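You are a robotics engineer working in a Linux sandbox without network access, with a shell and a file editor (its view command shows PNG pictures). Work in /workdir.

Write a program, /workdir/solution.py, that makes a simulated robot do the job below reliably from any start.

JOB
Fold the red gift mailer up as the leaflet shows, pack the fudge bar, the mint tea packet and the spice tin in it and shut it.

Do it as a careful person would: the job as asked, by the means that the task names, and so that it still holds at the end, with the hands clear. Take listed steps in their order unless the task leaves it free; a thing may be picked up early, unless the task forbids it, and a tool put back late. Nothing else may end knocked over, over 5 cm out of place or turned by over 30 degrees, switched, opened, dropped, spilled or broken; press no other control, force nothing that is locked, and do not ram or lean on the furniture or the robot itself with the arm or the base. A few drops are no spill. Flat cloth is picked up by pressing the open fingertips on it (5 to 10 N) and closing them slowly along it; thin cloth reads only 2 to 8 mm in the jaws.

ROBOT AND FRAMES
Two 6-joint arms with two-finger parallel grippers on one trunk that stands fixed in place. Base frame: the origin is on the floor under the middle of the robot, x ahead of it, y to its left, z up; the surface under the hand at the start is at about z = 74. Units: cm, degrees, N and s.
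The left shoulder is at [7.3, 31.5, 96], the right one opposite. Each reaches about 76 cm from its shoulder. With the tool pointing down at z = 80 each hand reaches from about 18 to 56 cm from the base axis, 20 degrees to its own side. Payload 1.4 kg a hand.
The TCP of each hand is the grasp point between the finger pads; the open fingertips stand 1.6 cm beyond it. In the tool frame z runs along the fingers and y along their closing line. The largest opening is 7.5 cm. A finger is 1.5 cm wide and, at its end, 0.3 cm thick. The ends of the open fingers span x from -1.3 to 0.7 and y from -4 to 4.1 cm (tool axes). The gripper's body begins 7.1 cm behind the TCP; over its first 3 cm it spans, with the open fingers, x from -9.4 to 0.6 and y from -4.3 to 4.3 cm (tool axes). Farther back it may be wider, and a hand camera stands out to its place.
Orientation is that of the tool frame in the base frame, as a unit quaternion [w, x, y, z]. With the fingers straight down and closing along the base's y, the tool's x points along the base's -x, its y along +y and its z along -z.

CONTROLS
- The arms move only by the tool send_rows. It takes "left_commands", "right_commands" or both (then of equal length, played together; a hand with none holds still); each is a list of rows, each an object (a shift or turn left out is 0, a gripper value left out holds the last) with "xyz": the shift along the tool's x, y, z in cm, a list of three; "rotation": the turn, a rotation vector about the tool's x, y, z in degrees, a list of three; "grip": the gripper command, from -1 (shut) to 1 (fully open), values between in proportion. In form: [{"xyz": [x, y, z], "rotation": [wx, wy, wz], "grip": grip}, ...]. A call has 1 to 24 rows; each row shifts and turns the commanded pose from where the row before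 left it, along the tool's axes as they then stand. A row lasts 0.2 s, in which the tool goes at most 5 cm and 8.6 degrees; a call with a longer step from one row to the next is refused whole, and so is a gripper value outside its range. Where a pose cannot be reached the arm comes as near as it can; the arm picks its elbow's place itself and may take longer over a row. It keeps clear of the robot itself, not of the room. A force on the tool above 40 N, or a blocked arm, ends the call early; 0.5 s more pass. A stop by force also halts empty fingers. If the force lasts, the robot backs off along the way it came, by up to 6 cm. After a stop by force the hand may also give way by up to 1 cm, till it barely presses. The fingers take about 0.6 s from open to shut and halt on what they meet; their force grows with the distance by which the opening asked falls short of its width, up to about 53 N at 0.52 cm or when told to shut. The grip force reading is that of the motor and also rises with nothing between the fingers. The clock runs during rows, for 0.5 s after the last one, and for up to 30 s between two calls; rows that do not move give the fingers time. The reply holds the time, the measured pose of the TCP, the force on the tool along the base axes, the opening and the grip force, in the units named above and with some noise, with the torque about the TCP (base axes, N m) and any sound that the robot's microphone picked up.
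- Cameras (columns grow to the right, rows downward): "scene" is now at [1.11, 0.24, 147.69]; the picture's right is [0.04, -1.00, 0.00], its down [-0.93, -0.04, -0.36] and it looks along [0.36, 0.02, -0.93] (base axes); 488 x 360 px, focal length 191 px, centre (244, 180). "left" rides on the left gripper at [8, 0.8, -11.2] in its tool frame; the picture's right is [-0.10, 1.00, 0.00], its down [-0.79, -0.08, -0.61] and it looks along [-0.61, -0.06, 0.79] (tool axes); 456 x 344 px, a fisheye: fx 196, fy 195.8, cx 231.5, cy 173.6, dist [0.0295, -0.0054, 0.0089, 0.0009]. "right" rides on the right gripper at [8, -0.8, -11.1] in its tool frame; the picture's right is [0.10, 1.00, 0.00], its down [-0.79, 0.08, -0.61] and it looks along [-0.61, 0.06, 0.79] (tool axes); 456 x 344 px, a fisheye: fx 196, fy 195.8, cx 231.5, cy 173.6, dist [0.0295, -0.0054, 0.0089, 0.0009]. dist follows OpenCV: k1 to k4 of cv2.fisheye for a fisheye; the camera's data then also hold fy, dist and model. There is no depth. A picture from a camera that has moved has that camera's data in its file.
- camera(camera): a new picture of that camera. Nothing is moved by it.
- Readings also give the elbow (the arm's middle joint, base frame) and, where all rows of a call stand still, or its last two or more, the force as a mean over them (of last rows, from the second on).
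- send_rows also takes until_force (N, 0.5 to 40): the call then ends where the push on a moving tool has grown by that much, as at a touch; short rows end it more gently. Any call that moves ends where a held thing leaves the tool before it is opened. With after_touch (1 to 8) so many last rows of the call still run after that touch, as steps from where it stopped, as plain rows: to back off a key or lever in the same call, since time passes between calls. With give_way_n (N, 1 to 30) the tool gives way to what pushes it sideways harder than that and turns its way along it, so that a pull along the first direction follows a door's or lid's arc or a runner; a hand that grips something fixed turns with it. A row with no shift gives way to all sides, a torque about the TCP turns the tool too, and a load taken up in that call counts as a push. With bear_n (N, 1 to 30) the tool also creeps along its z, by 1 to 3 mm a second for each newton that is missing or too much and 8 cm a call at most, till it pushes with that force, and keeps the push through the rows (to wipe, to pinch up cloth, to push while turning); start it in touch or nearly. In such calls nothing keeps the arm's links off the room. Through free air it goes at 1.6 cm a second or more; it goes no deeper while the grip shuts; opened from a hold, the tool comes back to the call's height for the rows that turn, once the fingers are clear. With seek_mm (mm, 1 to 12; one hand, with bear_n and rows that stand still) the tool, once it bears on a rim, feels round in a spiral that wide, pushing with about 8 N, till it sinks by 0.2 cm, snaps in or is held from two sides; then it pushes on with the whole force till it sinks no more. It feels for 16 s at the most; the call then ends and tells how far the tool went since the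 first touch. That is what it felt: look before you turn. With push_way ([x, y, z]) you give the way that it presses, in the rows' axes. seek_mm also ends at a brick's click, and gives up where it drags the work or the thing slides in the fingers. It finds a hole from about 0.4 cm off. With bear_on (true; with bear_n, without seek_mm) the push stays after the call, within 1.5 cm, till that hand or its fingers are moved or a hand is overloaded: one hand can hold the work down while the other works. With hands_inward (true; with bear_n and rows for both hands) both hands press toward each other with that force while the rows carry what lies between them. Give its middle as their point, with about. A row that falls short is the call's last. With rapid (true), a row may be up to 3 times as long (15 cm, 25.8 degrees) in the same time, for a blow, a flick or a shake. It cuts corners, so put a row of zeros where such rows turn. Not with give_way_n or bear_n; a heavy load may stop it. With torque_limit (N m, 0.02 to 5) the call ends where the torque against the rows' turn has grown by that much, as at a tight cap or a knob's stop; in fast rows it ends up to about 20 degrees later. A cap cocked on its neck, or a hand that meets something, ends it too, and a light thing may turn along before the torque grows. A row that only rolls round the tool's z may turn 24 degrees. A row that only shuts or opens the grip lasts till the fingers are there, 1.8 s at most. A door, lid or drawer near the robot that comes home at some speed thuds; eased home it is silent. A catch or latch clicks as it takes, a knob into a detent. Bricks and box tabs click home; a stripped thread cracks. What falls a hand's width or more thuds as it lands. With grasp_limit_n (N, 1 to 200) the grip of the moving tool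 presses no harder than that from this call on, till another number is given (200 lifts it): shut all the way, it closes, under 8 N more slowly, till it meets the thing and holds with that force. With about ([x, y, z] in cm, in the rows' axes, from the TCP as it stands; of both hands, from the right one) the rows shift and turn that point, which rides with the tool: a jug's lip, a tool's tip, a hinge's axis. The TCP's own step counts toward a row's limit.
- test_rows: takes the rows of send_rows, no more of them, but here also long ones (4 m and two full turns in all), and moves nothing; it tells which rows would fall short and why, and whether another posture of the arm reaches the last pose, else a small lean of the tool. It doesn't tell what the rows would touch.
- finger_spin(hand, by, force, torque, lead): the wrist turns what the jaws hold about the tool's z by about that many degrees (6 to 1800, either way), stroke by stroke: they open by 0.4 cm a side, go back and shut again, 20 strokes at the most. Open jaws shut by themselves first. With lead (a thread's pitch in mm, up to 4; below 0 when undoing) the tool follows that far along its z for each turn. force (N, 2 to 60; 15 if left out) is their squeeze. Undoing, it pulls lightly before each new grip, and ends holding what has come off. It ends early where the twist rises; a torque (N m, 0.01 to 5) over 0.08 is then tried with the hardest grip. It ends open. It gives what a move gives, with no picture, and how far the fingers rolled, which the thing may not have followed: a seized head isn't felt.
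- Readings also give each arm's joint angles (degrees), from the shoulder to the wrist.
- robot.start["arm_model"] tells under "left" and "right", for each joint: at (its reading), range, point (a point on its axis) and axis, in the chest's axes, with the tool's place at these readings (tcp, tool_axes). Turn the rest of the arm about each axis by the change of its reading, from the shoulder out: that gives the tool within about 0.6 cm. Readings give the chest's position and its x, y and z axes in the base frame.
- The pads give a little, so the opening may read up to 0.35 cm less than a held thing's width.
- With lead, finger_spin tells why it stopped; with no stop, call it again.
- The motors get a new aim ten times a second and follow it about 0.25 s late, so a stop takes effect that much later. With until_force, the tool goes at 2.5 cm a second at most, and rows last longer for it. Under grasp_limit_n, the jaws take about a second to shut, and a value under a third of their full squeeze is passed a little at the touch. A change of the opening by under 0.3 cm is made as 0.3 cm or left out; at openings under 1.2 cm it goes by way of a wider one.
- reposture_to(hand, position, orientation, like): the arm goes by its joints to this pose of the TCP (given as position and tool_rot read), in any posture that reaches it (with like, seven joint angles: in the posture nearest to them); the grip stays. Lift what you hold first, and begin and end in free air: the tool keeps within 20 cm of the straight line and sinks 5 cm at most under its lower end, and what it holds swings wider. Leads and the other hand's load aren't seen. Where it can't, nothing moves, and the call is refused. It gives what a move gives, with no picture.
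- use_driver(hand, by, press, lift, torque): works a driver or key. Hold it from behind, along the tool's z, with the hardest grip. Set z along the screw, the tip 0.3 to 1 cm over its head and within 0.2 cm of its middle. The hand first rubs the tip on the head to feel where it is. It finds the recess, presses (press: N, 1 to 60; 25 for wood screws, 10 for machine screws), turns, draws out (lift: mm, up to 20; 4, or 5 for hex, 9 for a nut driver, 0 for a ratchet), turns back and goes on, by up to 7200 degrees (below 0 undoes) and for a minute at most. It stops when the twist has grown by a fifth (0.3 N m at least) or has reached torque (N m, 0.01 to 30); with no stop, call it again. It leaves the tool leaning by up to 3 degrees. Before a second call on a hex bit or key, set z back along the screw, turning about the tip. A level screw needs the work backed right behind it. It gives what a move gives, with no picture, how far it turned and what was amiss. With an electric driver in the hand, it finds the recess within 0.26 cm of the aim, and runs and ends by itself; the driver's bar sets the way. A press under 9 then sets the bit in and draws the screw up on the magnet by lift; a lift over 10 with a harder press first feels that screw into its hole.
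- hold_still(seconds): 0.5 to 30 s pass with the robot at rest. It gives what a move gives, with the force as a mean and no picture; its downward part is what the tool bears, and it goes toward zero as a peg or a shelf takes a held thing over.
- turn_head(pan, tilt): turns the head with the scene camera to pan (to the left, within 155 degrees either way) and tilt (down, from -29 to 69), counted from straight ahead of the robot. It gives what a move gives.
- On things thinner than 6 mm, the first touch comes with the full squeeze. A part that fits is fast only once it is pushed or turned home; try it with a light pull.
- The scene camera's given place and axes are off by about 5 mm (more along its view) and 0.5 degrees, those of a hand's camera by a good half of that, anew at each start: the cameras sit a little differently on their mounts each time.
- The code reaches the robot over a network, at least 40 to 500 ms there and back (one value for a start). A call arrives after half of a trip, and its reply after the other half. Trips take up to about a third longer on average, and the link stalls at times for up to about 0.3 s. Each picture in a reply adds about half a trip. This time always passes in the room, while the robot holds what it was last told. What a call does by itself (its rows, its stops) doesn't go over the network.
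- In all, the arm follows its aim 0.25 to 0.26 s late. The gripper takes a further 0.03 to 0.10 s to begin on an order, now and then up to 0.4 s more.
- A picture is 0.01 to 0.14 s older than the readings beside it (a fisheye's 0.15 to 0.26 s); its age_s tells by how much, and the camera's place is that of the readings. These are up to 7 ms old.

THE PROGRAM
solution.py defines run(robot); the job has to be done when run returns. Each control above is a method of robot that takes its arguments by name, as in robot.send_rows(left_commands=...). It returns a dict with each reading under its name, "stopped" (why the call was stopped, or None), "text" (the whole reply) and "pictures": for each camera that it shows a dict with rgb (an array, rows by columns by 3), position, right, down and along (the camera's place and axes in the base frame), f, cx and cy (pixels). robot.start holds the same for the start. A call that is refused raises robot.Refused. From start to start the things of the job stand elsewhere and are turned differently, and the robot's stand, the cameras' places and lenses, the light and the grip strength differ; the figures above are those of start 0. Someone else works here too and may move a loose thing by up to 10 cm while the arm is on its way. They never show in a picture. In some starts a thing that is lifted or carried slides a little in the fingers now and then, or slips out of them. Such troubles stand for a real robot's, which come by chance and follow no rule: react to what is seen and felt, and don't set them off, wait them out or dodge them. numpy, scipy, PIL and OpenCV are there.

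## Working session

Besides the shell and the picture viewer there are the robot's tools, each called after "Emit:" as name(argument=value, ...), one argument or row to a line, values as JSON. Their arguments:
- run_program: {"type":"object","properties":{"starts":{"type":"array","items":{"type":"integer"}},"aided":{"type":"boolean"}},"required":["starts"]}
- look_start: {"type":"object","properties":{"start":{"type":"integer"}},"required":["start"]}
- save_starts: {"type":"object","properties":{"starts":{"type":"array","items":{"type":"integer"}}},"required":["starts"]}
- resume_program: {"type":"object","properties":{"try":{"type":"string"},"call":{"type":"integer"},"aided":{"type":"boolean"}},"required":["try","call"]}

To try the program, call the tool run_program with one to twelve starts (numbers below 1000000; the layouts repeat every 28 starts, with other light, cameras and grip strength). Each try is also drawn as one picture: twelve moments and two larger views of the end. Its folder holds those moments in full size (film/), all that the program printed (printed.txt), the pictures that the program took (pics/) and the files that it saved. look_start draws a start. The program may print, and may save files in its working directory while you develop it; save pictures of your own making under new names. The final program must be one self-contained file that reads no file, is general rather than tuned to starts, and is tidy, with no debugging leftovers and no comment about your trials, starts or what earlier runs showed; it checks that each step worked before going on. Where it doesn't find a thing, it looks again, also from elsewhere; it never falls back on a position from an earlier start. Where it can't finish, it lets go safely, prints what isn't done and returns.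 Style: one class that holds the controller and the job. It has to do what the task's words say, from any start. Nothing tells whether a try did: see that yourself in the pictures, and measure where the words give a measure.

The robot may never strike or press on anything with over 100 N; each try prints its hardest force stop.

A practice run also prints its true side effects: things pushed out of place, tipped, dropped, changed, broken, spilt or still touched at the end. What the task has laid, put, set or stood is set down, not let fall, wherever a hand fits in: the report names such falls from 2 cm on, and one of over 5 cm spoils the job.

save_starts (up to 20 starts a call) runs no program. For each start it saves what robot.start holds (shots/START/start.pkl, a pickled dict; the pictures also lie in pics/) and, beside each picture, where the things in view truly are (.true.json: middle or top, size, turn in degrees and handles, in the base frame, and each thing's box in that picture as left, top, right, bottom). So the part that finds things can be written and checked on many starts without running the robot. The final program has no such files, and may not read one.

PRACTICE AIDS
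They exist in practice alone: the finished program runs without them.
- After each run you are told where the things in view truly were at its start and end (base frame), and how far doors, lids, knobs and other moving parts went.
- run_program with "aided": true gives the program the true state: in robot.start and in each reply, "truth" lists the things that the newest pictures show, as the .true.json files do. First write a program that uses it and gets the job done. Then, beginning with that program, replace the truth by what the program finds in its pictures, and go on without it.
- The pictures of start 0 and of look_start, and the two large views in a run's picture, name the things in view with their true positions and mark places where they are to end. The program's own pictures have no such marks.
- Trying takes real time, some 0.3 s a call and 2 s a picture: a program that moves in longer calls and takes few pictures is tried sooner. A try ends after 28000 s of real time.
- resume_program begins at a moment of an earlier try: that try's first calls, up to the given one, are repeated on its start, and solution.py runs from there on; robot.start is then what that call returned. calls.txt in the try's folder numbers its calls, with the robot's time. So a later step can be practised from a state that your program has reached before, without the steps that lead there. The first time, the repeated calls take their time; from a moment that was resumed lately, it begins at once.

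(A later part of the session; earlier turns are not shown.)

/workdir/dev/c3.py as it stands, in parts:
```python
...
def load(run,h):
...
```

```bash
cd /workdir; cat src/30_start.py; cat dev/dbg.py; cat solution.py; cat res.sh last.sh dev/build.sh
```

```text
    # ---------------------------------------------------------------- moves in the mailer's frame

    def placed(self, hand, stop, frame=None):
        """A stop written for the right hand in the mailer's frame, as one for this hand in the base frame."""
        origin, axes = frame or self.frame()
        axes, stop = axes * [SIDE[hand], 1, 1], dict(stop)
        if 'at' in stop:
            stop['at'] = origin + axes @ np.asarray(stop['at'], float)
        if 'rot' in stop:
            stop['rot'] = axes @ stop['rot'] * [1, SIDE[hand], 1]
        if 'push' in stop:
            stop['push'] = axes @ np.asarray(stop['push'], float)
        return stop

    def work(self, hand, *stops, offset=TIP, pace=2.5, grip=None, **options):
        offset = np.asarray(offset) * [1, SIDE[hand], 1]
        self.move(hand, *[self.placed(hand, stop) for stop in stops], offset=offset, pace=pace, grip=grip, **options)

    def local(self, hand, offset=TIP):
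        """Where a tool point is in the mailer's frame, mirrored for the left hand."""
        origin, axes = self.frame()
        return (self.point(hand, np.asarray(offset) * [1, SIDE[hand], 1]) - origin) @ axes * [SIDE[hand], 1, 1]

    def travel(self, hand, *stops, offset=TIP, grip=None, frame=None):
        """Takes a hand by its joints through stops in the mailer's frame."""
        goals = []
        for stop in stops:
            stop = self.placed(hand, stop, frame)
            goals.append(self.posture(hand, stop['at'], stop['rot'], np.asarray(offset) * [1, SIDE[hand], 1]))
            if goals[-1] is None:
                raise Trouble(f"the {hand} hand cannot reach {np.round(stop['at']).tolist()}")
        self.play({hand: self.swing(hand, goals, grip)})

    def square(self, x=0., y=0.):
        """The frame of a mailer that lies at (x, y) with its lid away from the robot."""
        return np.array([x, y, TABLE]), about(UP, -90)

    def park(self, *hands):
        routes = {}
        for hand in hands:
            stop = self.placed(hand, dict(at=(44, 29, 17), rot=aim(-90, 10, -10)), self.square())
            routes[hand] = self.swing(hand, [self.posture(hand, stop['at'], stop['rot'])], 1)
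        self.play(routes)

    # ---------------------------------------------------------------- finding the blank

    def find_blank(self):
        self.park(*HANDS)
        self.reading = self.robot.turn_head(pan=0, tilt=60)
        view = self.shoot('scene')
        self.x[:2] = 42, 0
        self.x = self.search(view, range(0, 360, 4))
        self.doubt(3)
        self.accept([view], self.fit([view]))
        return view

    def calibrate(self, scene):
        """Learns the errors of the arms and the cameras from pictures of the flat blank."""
        origin, axes = self.frame()
        middle = origin + axes @ [0, 5, 0]
        frame = self.square(np.clip(middle[0] - 4, 35, 41), np.clip(middle[1], -8, 8))
        views = [scene]
        for hand in HANDS:
            for at, rot in (((8, 6, 10), aim(0, 40, -20)), ((2, 2, 12), aim(0, 15)), ((3, 8, 10), aim(-90, 0, -15)),
                            ((9, 4, 8), aim(-60, 10, 5)), ((8, 4, 9), aim(-150, 25))):
                self.travel(hand, dict(at=at, rot=rot), frame=frame)
                self.send({hand: [self.commanded[hand] + (None,)]})
                views.append(self.shoot(hand))
            self.park(hand)
        result = self.fit(views, (14, 12, 10, 8, 6, 5, 4, 3, 3, 2, 2, 1.5, 1.5, 1.5), fingers=True)
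        self.accept(views, result)
        return views, result

import sys,os,pickle,glob,time,copy,traceback,importlib
import sol
from sol import *
from PIL import Image
np.set_printoptions(precision=2,suppress=True,linewidth=200)
TN={'front wall':'front','back wall':'back','lid':'lid','tuck flap':'flap'}
for h in HANDS: TN.update({f'{h} front ear':f'{h} front ear',f'{h} back ear':f'{h} back ear',f'{h} lid wing':f'{h} wing',f'{h} outer wall':f'{h} outer',f'{h} wall top':f'{h} top',f'{h} inner wall':f'{h} inner'})
SHORT={n:''.join(w[0] for w in n.split()) if ' ' in n else n for n in NAMES}
STATIC=('robot','panel_map','edge_points','edge_normals','edge_panels','moved_by')
def overlay(j,view,x=None,scale=2):
    x=j.x if x is None else x
    im=cv2.resize(view['rgb'],None,fx=scale,fy=scale,interpolation=cv2.INTER_CUBIC)
    pts,pan,px,n,sil=j.visible_edges(view,x,*j.unfold(x)[:2])
    for p,s in zip(px,sil): cv2.circle(im,tuple(int(v) for v in (p+.5)*scale),1,(0,255,0) if s else (0,255,255),-1)
    cs,_=cv2.findContours(cv2.resize(view['clear'],None,fx=scale,fy=scale),cv2.RETR_LIST,cv2.CHAIN_APPROX_SIMPLE); cv2.drawContours(im,cs,-1,(60,60,255),1)
    return im
class Spy:
    def __init__(s,robot): s.r=robot; s.start=robot.start; s.Refused=robot.Refused; s.n=0; s.job=None; s.truth={}; s.marks=[]; s.see(robot.start)
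    def see(s,r):
        for t in r.get('truth') or []:
            n=t['name'].replace('red gift mailer','').strip() or 'box'; s.truth[TN.get(n,n)]=dict(t,n=s.n)
    def __getattr__(s,k):
        f=getattr(s.r,k)
        def g(**kw):
            r=f(**kw); s.n+=1; s.see(r); s.last=r
            for key in r:
                if not key.startswith(('left_','right_','chest','head','text','truth','time','stopped','pictures','taken')) and 'allow a turn' not in key and 'stops so far' not in key: print('NOTE',s.n,key,str(r[key])[:200])
            if r.get('stopped'): print('STOP',s.n,r['stopped'])
            return r
        return g
class Dev(MailerJob):
    def __init__(s,robot):
        spy=Spy(robot)
        if robot.start.get('time',1)>0.01 or 'arm_model' not in robot.start:
            src=pickle.load(open('/workdir/dev/resume.pkl','rb')); s.__dict__.update(src['state']); spy.n=src['n']; spy.truth=src['truth']; spy.see(robot.start); s.robot=spy; s.build_model()
            if 'left_position' in robot.start: assert np.abs(np.array(robot.start['right_position'])-s.reading['right_position']).max()<.2,'wrong resume state'
        else: MailerJob.__init__(s,spy)
    def mark(s,name):
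        st={k:v for k,v in s.__dict__.items() if k not in STATIC}; st['reading']={k:v for k,v in s.reading.items() if k!='pictures'}
        pickle.dump(dict(state=st,n=s.robot.n,truth=s.robot.truth),open(f'm_{name}.pkl','wb')); print(f'== {name} call {s.robot.n} t={s.reading["time"]}')
    def shoot(s,c):
        v=MailerJob.shoot(s,c); n=f'p{s.robot.n:03d}_{c}'; Image.fromarray(v['rgb']).save(n+'.png')
        pickle.dump(dict(view={k:w for k,w in v.items() if k not in('light','red','redness','clear')},x=s.x.copy(),cov=s.cov.copy(),truth=copy.deepcopy(s.robot.truth),n=s.robot.n),open(n+'.pkl','wb')); return v
    def play(s,routes,**kw):
        MailerJob.play(s,routes,**kw)
        for h,rows in routes.items():
            q=s.read_joints(h); c=s.solve(h,*s.commanded[h],q)[0]
            with open('track.pkl','ab') as f: pickle.dump(dict(h=h,n=s.robot.n,goal=s.goal[h],true=s.joints(h),q=q,cmd=c,way=s.last_way[h],F=s.force[h],qs=np.array([r[0] for r in rows]),z=s.point(h)[2]),f)
    def peek(s,*cams):
        for c in cams: s.shoot(c)
    def sync(s):
        x=s.true_state(); s.x[6:22]=x[6:22]
    def true_state(s):
        T=s.robot.truth; x=s.x.copy(); t=T['box']; x[:2]=t['centre'][:2]; x[5]=np.radians(t['yaw'])
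        for k in CREASE:
            if k in T and 'now' in T[k]: x[CREASE[k]]=np.radians(T[k]['now'])
        return x
    def show(s,tag='',hand=None,offset=TIP):
        T=s.robot.truth; t=T.get('box'); f=lambda v:','.join('%.1f'%a for a in v); o,B=s.frame(); out=f'{s.robot.n} {tag}'
        if hand:
            p,R=s.chain(hand,s.goal[hand])[:2]; out+=f" d {f((p+R@offset-o)@B)} at {f((s.point(hand,offset)-o)@B)} F {','.join('%.0f'%a for a in np.array(s.reading[hand+'_wrist_force'])@B)}"
        if t: out+=f" | {f(t['centre'])} {t['yaw']:.0f} t{t['tilt']} "+' '.join(f"{SHORT[k]}={T[k]['now']:.0f}{'' if T[k]['n']==s.robot.n else '?'}" for k in CREASE if k in T and abs(T[k].get('now',0))>1.5)
        print(out)
def main(robot,f,cls=Dev):
    so=sys.stdout; sys.stdout=open('out.txt','w',buffering=1); j=None
    try: j=cls(robot); f(j)
    except Exception: print(traceback.format_exc()[-700:])
    finally:
        if j: j.mark('end')
        sys.stdout=so
def offline(start=0):
    class R: pass
    r=R(); r.start=pickle.load(open(f'/workdir/shots/{start}/start.pkl','rb')); return MailerJob(r)
def loadview(j,f):
    d=pickle.load(open(f,'rb')); j.x=d['x']; j.cov=d['cov']; return j.develop(d['view']),d
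import sys; sys.path.insert(0,'/workdir/dev')
from dbg import *
def job(j):
    rng=np.random.default_rng(0); j.park(*HANDS); j.x[:2]=38,0; j.x[5]=-np.pi/2
    for h in HANDS:
        n=0
        while n<14:
            at=np.array([rng.uniform(2,24),rng.uniform(-10,20),rng.uniform(9,14)]); rot=aim(rng.uniform(-100,0),rng.uniform(0,40),rng.uniform(-20,10))
            s=j.placed(h,dict(at=at,rot=rot)); q=j.posture(h,s['at'],s['rot'])
            if q is None or q[2]<.75: continue
            try:
                j.travel(h,dict(at=at,rot=rot)); n+=1
                j.work(h,dict(at=at+[0,0,-4]),pace=rng.choice([.5,1,2.5]))
                for k in range(3): j.work(h,dict(at=at+[0,0,-4]+rng.normal(size=3)*1.2),pace=rng.choice([.4,1,2.5]))
            except Trouble as e: print(e)
        j.park(h)
def run(robot): main(robot,job)
#!/bin/bash
# usage: res.sh run mark : choose the state for resume_program
cp /workdir/runs/$1/m_$2.pkl /workdir/dev/resume.pkl; python3 -c "
import pickle; print('$1 call',pickle.load(open('/workdir/dev/resume.pkl','rb'))['n'])"
#!/bin/bash
# usage: last.sh [cols scale [glob]] : prints out.txt of all runs of the newest call
n=$(ls /workdir/runs | tail -1 | cut -c1-3)
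for d in /workdir/runs/${n}_*; do cd $d; echo "# $(basename $d)"; cut -c1-${W:-220} out.txt | tail -${T:-70}; grep -A30 Traceback printed.txt; done
[ -n "$1" ] && python3 /workdir/dev/mont.py $1 $2 ${3:-p[0-9]*.png}
#!/bin/bash
cat /workdir/src/[0-9]*.py > /workdir/dev/sol.py
```

```bash
cd /workdir; cat src/20_see.py
```

```text
    # ---------------------------------------------------------------- the mailer's model

    def build_model(self):
        """Samples the panels' edges, and draws a map that tells the panel at each place of the flat blank."""
        self.panel_map = np.full((1000, 1100), -1, np.int16)
        points, normals, panels = [], [], []
        self.moved_by = np.zeros((len(NAMES), len(NAMES)), bool)
        for i, (name, (parent, _, _, outline)) in enumerate(PANELS.items()):
            outline = np.array(outline, float)
            cv2.fillPoly(self.panel_map, [np.round((outline + [27.5, 16]) * 320 - 8).astype(np.int32)], i, shift=4)
            if parent:
                self.moved_by[i] = self.moved_by[NAMES.index(parent)]
                self.moved_by[i, i] = True
            for a, b in zip(outline, np.roll(outline, -1, 0)):
                count = int(np.linalg.norm(b - a) / .7)
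                along = unit(b - a)
                for t in (np.arange(count) + 1) / (count + 1):
                    points.append([*(a + (b - a) * t), CARD / 2])
                    normals.append([along[1], -along[0], 0])
                    panels.append(i)
        self.edge_points, self.edge_normals, self.edge_panels = np.array(points), np.array(normals), np.array(panels)

    def frame(self, x=None):
        """Origin and axes of the mailer."""
        x = self.x if x is None else x
        return x[:3] + TABLE * UP, turn([x[3], x[4], 0]) @ turn(x[5] * UP)

    def angle(self, name):
        return np.degrees(self.x[CREASE[name]])

    def unfold(self, x):
        """For each panel the map from the flat blank to the base frame, and the twist of its crease."""
        shift, rot = self.frame(x)
        rots, shifts, twists = [rot], [shift], [np.zeros(6)]
        for name in NAMES[1:]:
            parent, pivot, axis, _ = PANELS[name]
            i, pivot, axis = NAMES.index(parent), np.array([*pivot, CARD / 2]), np.array([*axis, 0.])
            at, way = rots[i] @ pivot + shifts[i], rots[i] @ axis
            rots.append(rots[i] @ turn(axis * x[CREASE[name]]))
            shifts.append(at - rots[-1] @ pivot)
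            twists.append(np.r_[way, cross(at, way)])
        return np.array(rots), np.array(shifts), np.array(twists)

    def cast(self, rots, shifts, origin, rays):
        """The nearest panel (-1 for none) that each ray meets, and its distance."""
        starts = np.einsum('kij,ki->kj', rots, origin - shifts)[:, None]
        ways = rays @ rots
        depth = (CARD / 2 - starts[..., 2]) / np.where(np.abs(ways[..., 2]) < 1e-6, 1e-6, ways[..., 2])
        cells = np.clip((starts[..., :2] + depth[..., None] * ways[..., :2] + [27.5, 16]) * 20, 0, [1099, 999]).astype(int)
        hit = (self.panel_map[cells[..., 1], cells[..., 0]] == np.arange(len(NAMES))[:, None]) & (depth > 0)
        depth = np.where(hit, depth, np.inf)
        return np.where(hit.any(0), depth.argmin(0), -1), depth.min(0)

    # ---------------------------------------------------------------- cameras

    def shoot(self, camera):
        """Takes a picture and keeps with it what the fitting needs."""
        view = dict(self.robot.camera(camera=camera)['pictures'][camera], name=camera)
        view['at'] = np.array(view['position'], float)
        view['axes'] = Rotation.from_matrix(np.column_stack([view['right'], view['down'], view['along']])).as_matrix()
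        view['error'] = np.zeros(7)
        view['arms'] = {hand: (self.joints(hand), self.reading[hand + '_gripper_width']) for hand in HANDS}
        if camera in HANDS:
            view['q'] = self.read_joints(camera)
            view['bend'] = self.bend(camera, view['q'])
            p, rot = self.chain(camera, view['q'])[:2]
            view['at'], view['axes'] = (view['at'] - p) @ rot, rot.T @ view['axes']
        return self.develop(view)

    def develop(self, view):
        rgb = cv2.GaussianBlur(view['rgb'].astype(np.float32), (0, 0), .7)
        view['light'] = np.log(rgb.sum(2) + 20)
        view['red'] = rgb[..., 0] - 1.25 * rgb[..., 1]
        view['redness'] = (rgb[..., 0] - rgb[..., 1]) / (rgb[..., 0] + rgb[..., 1] + 10)
        view['clear'] = self.clear_of_robot(view)
        return view

    def place_camera(self, view, x=None):
        """A view's camera pose, the pose of what carries it, and the twists of its mount and of the view's own error."""
        x = self.x if x is None else x
        name = view['name']
        if name in HANDS:
            p, rot, points, axes = self.chain(name, view['q'] + view['bend'] + x[OFFSET[name]] + view['error'][:6])
        else:
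            p, rot = np.zeros(3), np.eye(3)
        mount = x[MOUNT[name]] + (0 if name in HANDS else view['error'][:6])
        at, look = p + rot @ (view['at'] + mount[:3]), rot @ turn(mount[3:]) @ view['axes']
        mount_twists = np.block([[np.zeros((3, 3)), rot.T], [rot.T, cross(at, rot.T)]])
        return at, look, (p, rot), mount_twists, np.hstack([axes, cross(points, axes)]) if name in HANDS else mount_twists

    def project(self, view, local, x=None):
        """Pixels of points given in a camera's own axes."""
        scale = 1 + (self.x if x is None else x)[LENS[view['name']]]
        if view.get('model') == 'fisheye':
            radius = np.hypot(local[..., 0], local[..., 1]) + 1e-9
            theta = np.minimum(np.arctan2(radius, local[..., 2]), 1.5)
            scale = scale * theta * np.polyval([*view['dist'][::-1], 1], theta ** 2) / radius
        else:
            scale = scale / np.maximum(local[..., 2], 1)
        return local[..., :2] * scale[..., None] * [view['f'], view.get('fy', view['f'])] + [view['cx'], view['cy']]

    def pixels(self, view, points):
        at, look = self.place_camera(view)[:2]
        return self.project(view, (points - at) @ look)

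    def clear_of_robot(self, view):
        """Mask of the pixels that neither the arms nor the fisheye's rim hide."""
        height, width = view['rgb'].shape[:2]
        mask = np.zeros((height, width), np.uint8)
        mask[4:-4, 4:-4] = 1
        if view['name'] in HANDS:
            mask &= cv2.circle(np.zeros_like(mask), (width // 2, height // 2), width // 2 - 10, 1, -1)
        at, look = self.place_camera(view)[:2]
        for hand, (q, opening) in view['arms'].items():
            p, rot, points, _ = self.chain(hand, q)
            own = hand == view['name']
            if own:
                p, rot = self.place_camera(view)[2]
            for hull in self.hand_hulls(opening)[:4 if own else 5]:
                local = (p + hull @ rot.T - at) @ look
                local = np.concatenate([local + (local[:, None] - local) * t for t in (0, .25, .5)]).reshape(-1, 3)
                local = local[unit(local)[:, 2] > .15]
                if len(local) > 2:
                    corners = cv2.convexHull(np.round(self.project(view, local)).astype(np.int32))
                    cv2.fillConvexPoly(mask, corners, 0)
                    cv2.polylines(mask, [corners], True, 0, 7)
            for a, b in [] if own else zip(points[1:5], points[2:6]):
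                for local in (np.linspace(a, b, 10) - at) @ look:
                    if unit(local)[2] > .2:
                        radius = view['f'] * 4.8 / max(np.linalg.norm(local), 6)
                        cv2.circle(mask, tuple(int(v) for v in self.project(view, local)), int(radius), 0, -1)
        return mask

    # ---------------------------------------------------------------- fitting the model to pictures

    def visible_edges(self, view, x, rots, shifts):
        """The model's edge points that a view should show: place, panel, pixel, outward normal and kind."""
        at, look = self.place_camera(view, x)[:2]
        rot, panels = rots[self.edge_panels], self.edge_panels
        middle = np.einsum('nij,nj->ni', rot, self.edge_points) + shifts[panels]
        outward, face = np.einsum('nij,nj->ni', rot, self.edge_normals), rot[:, :, 2]
        distance = np.linalg.norm(middle - at, axis=1)
        ray = (middle - at) / distance[:, None]
        slant = (ray * face).sum(1)
        points = middle - face * np.sign(slant)[:, None] * CARD / 2
        across = unit(cross(ray, cross(face, outward)))
        across *= np.sign((across * outward).sum(1))[:, None]
        pixel = self.project(view, (points - at) @ look, x)
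        along = unit(self.project(view, (points + .05 * cross(face, outward) - at) @ look, x) - pixel)
        normal = along[:, ::-1] * [1, -1]
        normal *= np.sign(((self.project(view, (points + .05 * across - at) @ look, x) - pixel) * normal).sum(1))[:, None]
        margin = across * (2.5 / view['f'])
        inside, _ = self.cast(rots, shifts, at, ray - margin)
        outside, behind = self.cast(rots, shifts, at, ray + margin)
        beyond, _ = self.cast(rots, shifts, at, ray + 2 * margin)
        contrast = np.abs((face * rots[outside, :, 2]).sum(1)) < .8
        silhouette = (outside < 0) & (beyond < 0)
        overlap = (outside >= 0) & (outside != panels) & ((behind > distance + 2) | contrast & (behind > distance - 1))
        keep = (inside == panels) & (np.abs(slant) > .12) & (silhouette | overlap) & (((points - at) @ look)[:, 2] > 1)
        for reach in (-3, 3):
            keep &= sample(view['clear'], pixel + reach * normal) > 0
        return points[keep], panels[keep], pixel[keep], normal[keep], silhouette[keep]

    def edge_strength(self, view, pixel, normal, silhouette, steps):
        """How much each place along the normals looks like the edge: red to not red, or a step of light."""
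        places = pixel[:, None] + steps[:, None] * normal[:, None]
        red, light = sample(view['red'], places), sample(view['light'], places)
        inner = sample(view['red'], places - 2.5 * normal[:, None])
        is_red = sample(view['redness'], places - 2.5 * normal[:, None]) > .3
        stays_red = sample(view['redness'], places + 2.5 * normal[:, None]) > .3
        fall = -gaussian_filter1d(red, 1.2, order=1, mode='nearest') * 6 / np.maximum(inner, 15)
        step = np.abs(gaussian_filter1d(light, 1.2, order=1, mode='nearest')) * 30
        strength = np.where(silhouette[:, None], fall * ~stays_red, np.minimum(step, .6 + .1 * step) * stays_red)
        return strength * is_red * (sample(view['clear'], places) > 0)

    def best_step(self, strength, steps, reach):
        """Offset of the likeliest edge along each normal, and its strength."""
        peaks = (strength[:, 1:-1] >= strength[:, :-2]) & (strength[:, 1:-1] >= strength[:, 2:])
        best = (peaks * strength[:, 1:-1] * np.exp(-.5 * (steps[1:-1] / reach) ** 2)).argmax(1) + 1
        before, peak, after = (strength[np.arange(len(best)), best + k] for k in (-1, 0, 1))
        between = np.clip(.5 * (after - before) / np.maximum(2 * peak - before - after, 1e-6), -.5, .5)
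        return steps[best] + .5 * between, peak

    def finger_edges(self, view, x, steps, reach):
        """Matches the open fingers' outlines, which tell how the camera sits on the hand."""
        at, look, (p, rot) = self.place_camera(view, x)[:3]
        points, normals = [], []
        for side in (1, -1):
            for i, (a, b) in enumerate(np.array(FINGER_EDGES) * [1, side, 1]):
                line = p + np.linspace(a, b, 2 + int(np.linalg.norm(b - a) / .5)) @ rot.T
                pixel = self.project(view, (line - at) @ look, x)
                normal = unit(np.gradient(pixel, axis=0))[:, ::-1] * [1, -1]
                points.append(line)
                normals.append(normal * np.sign(normal[:, :1]) * side * (1 if i < 2 else -1))
        points, normal = np.vstack(points), np.vstack(normals)
        places = self.project(view, (points - at) @ look, x)[:, None] + steps[:, None] * normal[:, None]
        rise = gaussian_filter1d(sample(view['rgb'][..., 0].astype(np.float32), places), 1.6, order=1, mode='nearest') / 15
        found, strength = self.best_step(rise, steps, reach)
        return points, normal, found, np.clip(2 * strength - .6, 0, 1)

    def wrenches(self, view, x, points, normal):
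        """How far each edge moves along its normal in the picture, for a twist of its point and for the lens."""
        at, look = self.place_camera(view, x)[:2]
        local = (points - at) @ look
        pixel = self.project(view, local, x)
        pull = np.stack([((self.project(view, local + .01 * row, x) - pixel) * normal).sum(1) for row in look], 1) * 100
        return np.hstack([cross(points, pull), pull]), ((pixel - [view['cx'], view['cy']]) * normal).sum(1)

    def fit(self, views, reaches=(6, 4, 3, 2, 1.5, 1.5), start=None, fingers=False):
        """Fits the estimate to the edges in some views. Gives the state, its covariance and the edges' agreement."""
        x = (self.x if start is None else start).copy()
        size = SIZE + 7 * len(views)
        prior = np.zeros((size, size))
        prior[:SIZE, :SIZE] = np.linalg.inv(self.cov)
        for i, view in enumerate(views):
            spread = np.radians([.12, .12, .15, .25, .25, .3]) if view['name'] in HANDS else [.03] * 3 + [.0005] * 3
            own = np.arange(7) + SIZE + 7 * i
            prior[own, own] = np.r_[spread, .3] ** -2.
            view['error'] = np.zeros(7)
        for reach in reaches:
            steps = np.arange(-2 * reach - 1, 2 * reach + 1.1, .5)
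            rots, shifts, twists = self.unfold(x)
            pose_twists = np.block([[np.zeros((3, 3)), np.eye(3)], [np.eye(3), cross(shifts[0], np.eye(3))]])
            normal_matrix = prior.copy()
            gradient = -prior @ np.concatenate([x - self.x] + [view['error'] for view in views])
            seen, matched = np.zeros(len(NAMES)), np.zeros(len(NAMES))
            for i, view in enumerate(views):
                name, own = view['name'], SIZE + 7 * i
                mount_twists, own_twists = self.place_camera(view, x)[3:]
                points, panels, pixel, normal, silhouette = self.visible_edges(view, x, rots, shifts)
                found, strength = self.best_step(self.edge_strength(view, pixel, normal, silhouette, steps), steps, reach)
                miss = found - view['error'][6] * silhouette
                trust = np.clip(3 * strength - .6, 0, 1) * np.where(silhouette, 1, .3)
                wrench, zoom = self.wrenches(view, x, points, normal)
                jac = np.zeros((len(points), size))
                jac[:, POSE] = wrench @ pose_twists.T
                jac[:, 6:22] = (wrench @ twists.T * self.moved_by[panels])[:, 1:]
                jac[:, MOUNT[name]] = -wrench @ mount_twists.T
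                jac[:, own:own + 6] = -wrench @ own_twists.T
                jac[:, own + 6], jac[:, LENS[name]] = silhouette, zoom
                if name in HANDS:
                    jac[:, OFFSET[name]] = jac[:, own:own + 6]
                np.add.at(seen, panels, np.where(silhouette, 1, .3))
                np.add.at(matched, panels, trust * (np.abs(miss) < 1.5))
                if fingers and name in HANDS:
                    points, normal, finger_miss, finger_trust = self.finger_edges(view, x, steps, reach)
                    wrench, zoom = self.wrenches(view, x, points, normal)
                    more = np.zeros((len(points), size))
                    more[:, MOUNT[name]], more[:, LENS[name]] = -wrench @ mount_twists.T, zoom
                    jac, miss, trust = np.vstack([jac, more]), np.r_[miss, finger_miss], np.r_[trust, finger_trust]
                weight = trust / (1 + (miss / (.6 * reach)) ** 2) ** 2 / max(1, .6 * reach) ** 2
                normal_matrix += (jac.T * weight) @ jac
                gradient += jac.T @ (weight * miss)
            step = np.linalg.solve(normal_matrix, gradient)
            x += step[:SIZE]
            for i, view in enumerate(views):
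                view['error'] = view['error'] + step[SIZE + 7 * i:SIZE + 7 * i + 7]
        return dict(x=x, cov=np.linalg.inv(normal_matrix)[:SIZE, :SIZE], seen=seen, matched=matched,
                    share=matched.sum() / (seen.sum() + 1), errors=[view['error'] for view in views])

    def accept(self, views, result):
        self.x, self.cov = result['x'], result['cov']
        for view, error in zip(views, result['errors']):
            view['error'] = error
            if view['name'] in HANDS:
                self.drift[view['name']] = error[:6]

    def doubt(self, shift=0., creases=None):
        """Widens the estimate: the mailer's place by some cm, and creases by some degrees."""
        self.cov[POSE, POSE] += np.diag(np.square([shift, shift, 0, 0, 0, shift / 12]))
        for name, spread in (creases or {}).items():
            self.cov[CREASE[name], CREASE[name]] += np.radians(spread) ** 2

    def table_grid(self, cell, height=CARD):
        xs, ys = np.meshgrid(np.arange(5, 95, cell), np.arange(-70, 70, cell))
        return np.stack([xs, ys, np.full_like(xs, TABLE + height)], -1)

    def search(self, view, turns):
        """Slides and turns the mailer's silhouette over the scene picture; gives the state that covers the red best."""
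        cell, x = .7, self.x.copy()
        grid = self.table_grid(cell)
        pixel = self.pixels(view, grid)
        red = (np.where(sample(view['redness'], pixel) > .3, 1, -1) * sample(view['clear'], pixel)).astype(np.float32)
        red = cv2.copyMakeBorder(red, 48, 48, 48, 48, cv2.BORDER_CONSTANT, value=0)
        at = self.place_camera(view)[0]
        patch = np.stack([*np.meshgrid(np.arange(-48, 49) * cell, np.arange(-48, 49) * cell), np.zeros((97, 97))], -1)
        rays = unit(patch + [x[0], x[1], TABLE + CARD] - at).reshape(-1, 3)
        best = -np.inf, x
        for change in turns:
            trial = x.copy()
            trial[5] += np.radians(change)
            shape = (self.cast(*self.unfold(trial)[:2], at, rays)[0] >= 0).reshape(97, 97).astype(np.float32)
            scores = cv2.matchTemplate(red, shape, cv2.TM_CCORR)
            row, column = np.unravel_index(scores.argmax(), scores.shape)
            if scores[row, column] > best[0]:
                trial[:2] = grid[row, column, :2]
                best = scores[row, column], trial
        return best[1]
```

View /workdir/start0/pics/000_scene.png

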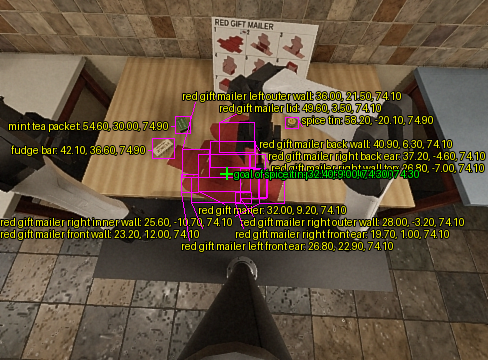

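```bash
cd /workdir; ls runs runs/015_start18 runs/013*; cat runs/013*/out.txt | head -60; cat runs/016*/out.txt; python3 - <<'E'
import json
d=json.load(open('shots/18/pics/000_scene.true.json'))
print(json.dumps(d)[:5000])
E
```

```text
runs:
003_start0
004_start0
005_start9
006_start12
007_start12
008_start12
009_start12
010_start12
011_start12
012_start12
013_start12
014_start12
014_start20
015_start18
016_start18
017_start18
017_start23
017_start7

runs/013_start12:
calls.txt
film
film.png
log.pkl
out.txt
p013_right.pkl
p013_right.png
pics
printed.txt
solution.py

runs/015_start18:
calls.txt
film
film.png
m_cal.pkl
m_end.pkl
o00.png
o01.png
o02.png
o03.png
o04.png
o05.png
o06.png
o07.png
o08.png
o09.png
o10.png
out.txt
p003_scene.pkl
p003_scene.png
p006_left.pkl
p006_left.png
p009_left.pkl
p009_left.png
p012_left.pkl
p012_left.png
p015_left.pkl
p015_left.png
p018_left.pkl
p018_left.png
p022_right.pkl
p022_right.png
p025_right.pkl
p025_right.png
p028_right.pkl
p028_right.png
p031_right.pkl
p031_right.png
p034_right.pkl
p034_right.png
pics
printed.txt
solution.py
2  d -5.0,0.0,1.0 at -5.3,-1.0,0.2 F -1.2,-0.6,26.5 box 42.2,1.8,74.1 -96 0 
tilt 8 8
4  d 25.5,-0.0,-0.5 at 25.4,-0.1,-0.1 F 0.6,-0.3,7.4 box 42.2,1.8,74.1 -96 0 
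5  d 23.3,0.0,-0.2 at 24.0,-0.2,-0.0 F 4.5,-6.0,3.0 box 42.2,1.8,74.1 -96 0 
6  d 24.0,-0.0,-0.2 at 23.8,-0.0,0.0 F 3.5,6.9,-2.3 box 42.2,1.8,74.1 -96 0 
7  d 24.0,-0.0,0.5 at 23.8,-0.0,0.3 F 6.6,-0.8,-3.8 box 42.2,1.8,74.1 -96 0 row=1
8  d 23.9,0.0,1.3 at 23.8,-0.0,1.2 F 6.3,0.5,-4.0 box 42.2,1.8,74.1 -96 0 rwt=2 row=2 riw=2
9  d 23.8,-0.0,2.4 at 23.6,-0.0,2.1 F 7.5,-0.6,-3.0 box 42.2,1.8,74.1 -96 0 rwt=6 row=2 riw=6
10  d 23.3,0.0,4.0 at 22.9,-0.0,3.8 F 7.0,-1.3,-2.7 box 42.2,1.8,74.1 -96 0 rwt=15 riw=15
11  d 22.4,0.0,5.9 at 21.5,-0.0,5.5 F 4.9,0.3,-0.8 box 42.2,1.8,74.1 -96 0 rwt=21 riw=26
12  d 20.5,0.0,8.4 at 17.9,0.5,7.6 F 0.8,-0.5,-3.0 box 42.2,1.8,74.1 -96 0 rwt=5 riw=15
14  d 27.0,0.0,9.0 at 26.9,0.1,9.2 F -2.4,6.2,-1.1 box 42.2,1.8,74.1 -96 0 rwt=5 riw=15
37 hold d -1.0,-3.3,0.2 at -1.1,-4.5,-0.5 F -2,-3,28 | 42.1,1.5,74.1 -97 t0 
[ 0.66  3.58 -1.97]
39 touch d 11.9,23.4,-0.5 at 11.4,23.4,-0.0 F -1,0,3 | 42.1,1.5,74.1 -97 t0 
40 slide d 11.4,21.8,-0.1 at 11.4,22.5,0.0 F -2,12,-4 | 42.1,1.5,74.1 -97 t0 
41 a0 d 11.5,22.2,-0.0 at 11.0,21.7,-0.1 F 1,-3,2 | 42.1,1.5,74.1 -97 t0 
42 a3 d 11.5,22.2,0.8 at 11.0,21.6,0.2 F -1,5,-4 | 42.1,1.5,74.1 -97 t0 
43 a7 d 11.5,22.1,2.0 at 11.0,21.6,1.4 F -0,4,-5 | 42.1,1.5,74.1 -97 t0 back=4 lid=2 rw=2
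44 a12 d 11.5,21.8,3.4 at 11.1,21.5,3.0 F -2,13,-3 | 42.1,1.5,74.1 -97 t0 back=7 lid=5 rw=4
45 a20 d 11.5,21.2,5.6 at 11.0,18.8,3.9 F -2,9,-2 | 42.1,1.5,74.1 -97 t0 
47 a30 d 11.5,20.0,8.3 at 11.0,18.0,6.9 F -3,10,-2 | 42.1,1.4,74.1 -97 t0 
48 a45 d 11.5,17.4,11.7 at 11.4,15.9,10.3 F -2,10,-0 | 42.1,1.4,74.1 -97 t0 
49 a60 d 11.5,13.9,13.8 at 11.3,13.3,13.2 F -1,9,-1 | 42.1,1.4,74.1 -97 t0 
51 a75 d 11.5,9.9,14.8 at 11.3,10.1,14.7 F -2,9,1 | 42.1,1.4,74.1 -97 t0 
52 a90 d 11.5,5.6,14.5 at 11.5,5.8,14.6 F -2,8,0 | 42.1,1.4,74.1 -97 t0 
53 a100 d 11.5,2.8,13.8 at 11.7,2.8,13.8 F -1,8,-0 | 42.1,1.4,74.1 -97 t0 
58  | 42.1,1.4,74.1 -97 t0 
== end call 58 t=97.5
{"time_s": 0.0, "things": [{"name": "red gift mailer", "centre": [42.0, 1.5, 74.1], "size": [18.6, 11.3, 0.3], "yaw": -97.0, "tilt": 0, "foot_top_z": [74.0, 74.3], "box": [202, 149, 247, 174]}, {"name": "fudge bar", "centre": [62.2, 35.2, 74.9], "size": [8.5, 4.2, 1.8], "yaw": -135.0, "tilt": 0, "foot_top_z": [74.0, 75.8], "box": [135, 123, 156, 140]}, {"name": "red gift mailer inside", "top": [42.4, 1.4, 74.3], "size": [14.2, 8.6], "yaw": -97.0}, {"name": "mint tea packet", "centre": [60.9, 22.5, 74.9], "size": [7.0, 4.8, 1.8], "yaw": -63.0, "tilt": 0, "foot_top_z": [74.0, 75.8], "box": [164, 122, 183, 138]}, {"name": "spice tin", "centre": [42.2, -44.5, 74.9], "size": [5.4, 5.4, 1.8], "yaw": 39.0, "tilt": 0, "foot_top_z": [74.0, 75.8], "box": [322, 141, 336, 153]}, {"name": "red gift mailer right front ear", "centre": [31.6, -8.9, 74.1], "handles": [[31.8, -10.8, 74.1]], "moves": "turns", "axis": [-0.99, 0.12, 0.0], "pivot": [31.7, -6.4, 74.1], "now": -0.0, "shut_open": [90.0, 0.0], "box": [246, 173, 259, 189]}, {"name": "red gift mailer right outer wall", "centre": [40.5, -11.4, 74.1], "moves": "turns", "axis": [-0.99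, 0.12, 0.0], "pivot": [41.0, -7.8, 74.1], "now": -0.0, "shut_open": [90.0, 0.0], "box": [246, 149, 264, 173]}, {"name": "red gift mailer right wall top", "centre": [40.1, -15.4, 74.1], "moves": "turns", "axis": [-0.99, 0.12, 0.0], "pivot": [40.1, -15.0, 74.1], "now": 0.0, "shut_open": [90.0, 0.0], "box": [263, 150, 266, 172]}, {"name": "red gift mailer front wall", "centre": [32.8, 2.6, 74.1], "moves": "turns", "axis": [0.12, 0.99, 0.0], "pivot": [36.4, 2.1, 74.1], "now": -0.0, "shut_open": [90.0, 0.0], "box": [201, 173, 247, 191]}, {"name": "red gift mailer right inner wall", "centre": [39.6, -19.3, 74.1], "handles": [[39.3, -22.1, 74.1]], "moves": "turns", "axis": [-0.99, 0.12, 0.0], "pivot": [40.0, -15.7, 74.1], "now": 0.0, "shut_open": [90.0, 0.0], "box": [264, 150, 283, 172]}, {"name": "red gift mailer right back ear", "centre": [49.8, -11.0, 74.1], "handles": [[49.2, -12.9, 74.1]], "moves": "turns", "axis": [-0.99, 0.12, 0.0], "pivot": [50.3, -8.5, 74.1], "now": 0.0, "shut_open": [90.0, 0.0], "box": [245, 142, 257, 149]}, {"name": "red gift mailer back wall", "centre": [51.3, 0.4, 74.1], "moves": "turns", "axis": [-0.12, -0.99, 0.0], "pivot": [47.6, 0.8, 74.1], "now": -0.0, "shut_open": [90.0, 0.0], "box": [204, 136, 245, 150]}, {"name": "red gift mailer left front ear", "centre": [34.3, 14.0, 74.1], "handles": [[34.9, 15.9, 74.1]], "moves": "turns", "axis": [0.99, -0.12, 0.0], "pivot": [33.8, 11.5, 74.1], "now": -0.0, "shut_open": [90.0, 0.0], "box": [189, 175, 202, 190]}, {"name": "red gift mailer left outer wall", "centre": [43.5, 14.4, 74.1], "moves": "turns", "axis": [0.99, -0.12, 0.0], "pivot": [43.1, 10.8, 74.1], "now": -0.0, "shut_open": [90.0, 0.0], "box": [184, 150, 203, 175]}, {"name": "red gift mailer right lid wing", "centre": [59.0, -11.5, 74.1], "handles":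 [[59.7, -14.5, 74.1]], "moves": "turns", "axis": [-0.99, 0.12, 0.0], "pivot": [59.2, -8.8, 74.1], "now": 0.0, "shut_open": [90.0, 0.0]}, {"name": "red gift mailer left back ear", "centre": [52.5, 11.9, 74.1], "handles": [[52.3, 13.8, 74.1]], "moves": "turns", "axis": [0.99, -0.12, 0.0], "pivot": [52.4, 9.3, 74.1], "now": 0.0, "shut_open": [90.0, 0.0], "box": [192, 137, 205, 150]}]}
```

```bash
cd /workdir; ls v pics | head -50; cat runs/016_start18/solution.py; cat runs/013_start12/solution.py | tail -30; cat dev/mont.py; cat dev/tr.py
```

```text
pics:

v:
a.png
b.png
c.png
mosaic.png
import sys; sys.path.insert(0,'/workdir/dev')
from dbg import *
def job(j):
    H,Wk='left','right'
    j.travel(H,dict(at=(1,-3.3,7),rot=aim(-90,0,-22)),offset=(.7,0,1.6),grip=1)
    j.work(H,dict(at=(1,-3.3,1.2)),dict(at=(1,-3.3,.2),pace=.5),dict(push=(0,0,-25)),offset=(.7,0,1.6)); j.show('hold',H,np.array((.7,0,1.6)))
    off=np.array((.7,-3.75,1.6)); n=np.array([.335,.942,0]); e=np.array([11.5,22.2,0]); r0=e[1]-5.65
    def rot(a): Z=about(UP,-19.6*np.cos(np.radians(min(a,90)))); return Z@aim(0,43,5)
    print(rot(0)@off)
    j.travel(Wk,dict(at=e+1.3*n+[0,0,5],rot=rot(0)),offset=off,grip=1)
    j.work(Wk,dict(at=e+1.3*n+[0,0,1]),dict(at=e+1.3*n+[0,0,-.5],pace=.5),offset=off); z0=j.local(Wk,off)[2]; j.show('touch',Wk,off)
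    j.work(Wk,dict(at=e+1.3*n+[0,0,z0-.1]),dict(at=e-.4*n+[0,0,z0-.1]),offset=off,pace=.4); j.show('slide',Wk,off)
    for a,N,h in ((0,5,0),(3,5,0),(7,5,0),(12,4,0),(20,3,0),(30,2,0),(45,2,0),(60,1,.5),(75,0,1.2),(90,0,2),(100,0,2.5)):
        R=about((1,0,0),a); at=[0,5.65,0]+R@(e-[0,5.65,0])+[0,0,z0-h]
        j.work(Wk,dict(at=at,rot=rot(a),push=-N*R@n),offset=off,pace=.8); j.show(f'a{a}',Wk,off)
        if a in (20,60,100): j.peek('scene')
    j.work(Wk,dict(at=at+[2,3.5,1]),dict(at=at+[9,4,4]),offset=off); j.peek('scene',Wk,H); j.show()
def run(robot): main(robot,job)
import sys; sys.path.insert(0,'/workdir/dev')
from bot1 import *
def job(b):
    c,B=b.frame(); W=lambda *p:c+B@np.array(p,float)
    b.go('left',(W(-6,0,12),Rz(-60)@Ry(-20)@DOWN),W(-5,0,3),g=-1)
    b.go('left',W(-5,0,1),dict(F=(0,0,-25)),step=1); b.show('left')
    for th,N in ((8,8),(45,8),(25,12)):
        c,B=b.frame()
        R=B@Ry(th)@Rz(90)@DOWN; F=np.array([-0.3,-3.8,1.6])
        print('tilt',th,N)
        b.go('right',(W(26,0,6),R),W(25.5,0,1.5),off=F)
        b.go('right',W(25.5,0,-0.5),off=F,step=0.7); z0=b.tip('right',F)[2]-74; b.show('right',off=F)
        b.go('right',W(25.5,0,z0-0.1),W(23.3,0,z0-0.1),off=F,step=0.4); b.show('right',off=F)
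        e=((b.tip('right',F)-c)@B)[0]
        b.go('right',W(e,0,z0-0.1),F=B@[-N,0,0],off=F); b.show('right',off=F)
        for a in (3,7,12,20,30,45):
            r=np.radians(a); d=np.array([np.cos(r),0,np.sin(r)])
            b.go('right',W(*(d*12+[e-12,0,z0])),F=B@d*-N,off=F,step=0.7); b.show('right',off=F)
            if b.truth['right inner wall']['centre'][2]<74.25 and a>3: break
        b.pic('right')
        b.go('right',b.tip('right',F)+B@[3,0,0],W(27,0,9),off=F); b.show('right',off=F)
        if b.truth['right inner wall']['centre'][2]>74.6: break
def run(robot): main(robot,job)
import sys
from PIL import Image, ImageDraw
def mont(files,out,cols=3,scale=1.0):
    ims=[Image.open(f).convert('RGB') for f in files]
    w=int(max(i.width for i in ims)*scale); h=int(max(i.height for i in ims)*scale)
    W=Image.new('RGB',(w*cols,h*((len(ims)+cols-1)//cols)))
    for k,(f,i) in enumerate(zip(files,ims)):
        i=i.resize((int(i.width*scale),int(i.height*scale)),Image.LANCZOS); ImageDraw.Draw(i).text((3,3),f.split('/')[-1],fill=(255,255,0)); W.paste(i,((k%cols)*w,(k//cols)*h))
    W.save(out)
if __name__=='__main__': mont(sys.argv[3:],'/workdir/v/a.png',int(sys.argv[1]),float(sys.argv[2]))
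from dbg import *
j=offline(0)
def loadall(f):
    o=[];f=open(f,'rb')
    while 1:
        try:o.append(pickle.load(f))
        except EOFError: return o
for f in sys.argv[1:]:
  for h in HANDS:
    L=[l for l in loadall(f) if l['h']==h and len(l['qs'])>1]; print(f,h,len(L))
    E=np.array([j.chain(h,l['true'])[0]-j.chain(h,l['goal'])[0] for l in L]); print('  tip err',E.mean(0),E.std(0))
    for l in L: j.last_way[h]=np.zeros(6); l['g']=j.bend(h,l['q'])/GIVE/100+np.array([0,7.8,4.4,.37,0,0]); l['v']=np.degrees(l['qs'][-1]-l['qs'][-2]); l['tot']=np.degrees(l['qs'][-1]-l['qs'][0])
    for k in range(6):
        M=[l for l in L if abs(l['tot'][k])>.5 and l['v'][k]*l['tot'][k]>0]; y=np.degrees([l['cmd'][k]-l['q'][k] for l in M]); s=np.array([np.sign(l['v'][k]) for l in M]); g=np.array([l['g'][k] for l in M]); v=np.array([l['v'][k] for l in M]); gm=g-g.mean()
        A=np.c_[s*0+1,s,gm,s*(abs(g)-abs(g).mean()),np.clip(v,-3,3)]; c=np.linalg.lstsq(A,y,rcond=None)[0]; c2=np.linalg.lstsq(A[:,:2],y,rcond=None)[0]
        print('  J',k+1,len(M),'const,sign,g,s*|g|,v',c,'res %.2f'%np.std(y-A@c),'simple',c2,'%.2f'%np.std(y-A[:,:2]@c2),'g %.1f'%g.mean())
```

```bash
cd /workdir; python3 dev/mont.py 2 1.6 runs/015_start18/p003_scene.png runs/015_start18/p022_right.png runs/015_start18/p025_right.png runs/015_start18/p034_right.png
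```

```text
(no output)
```

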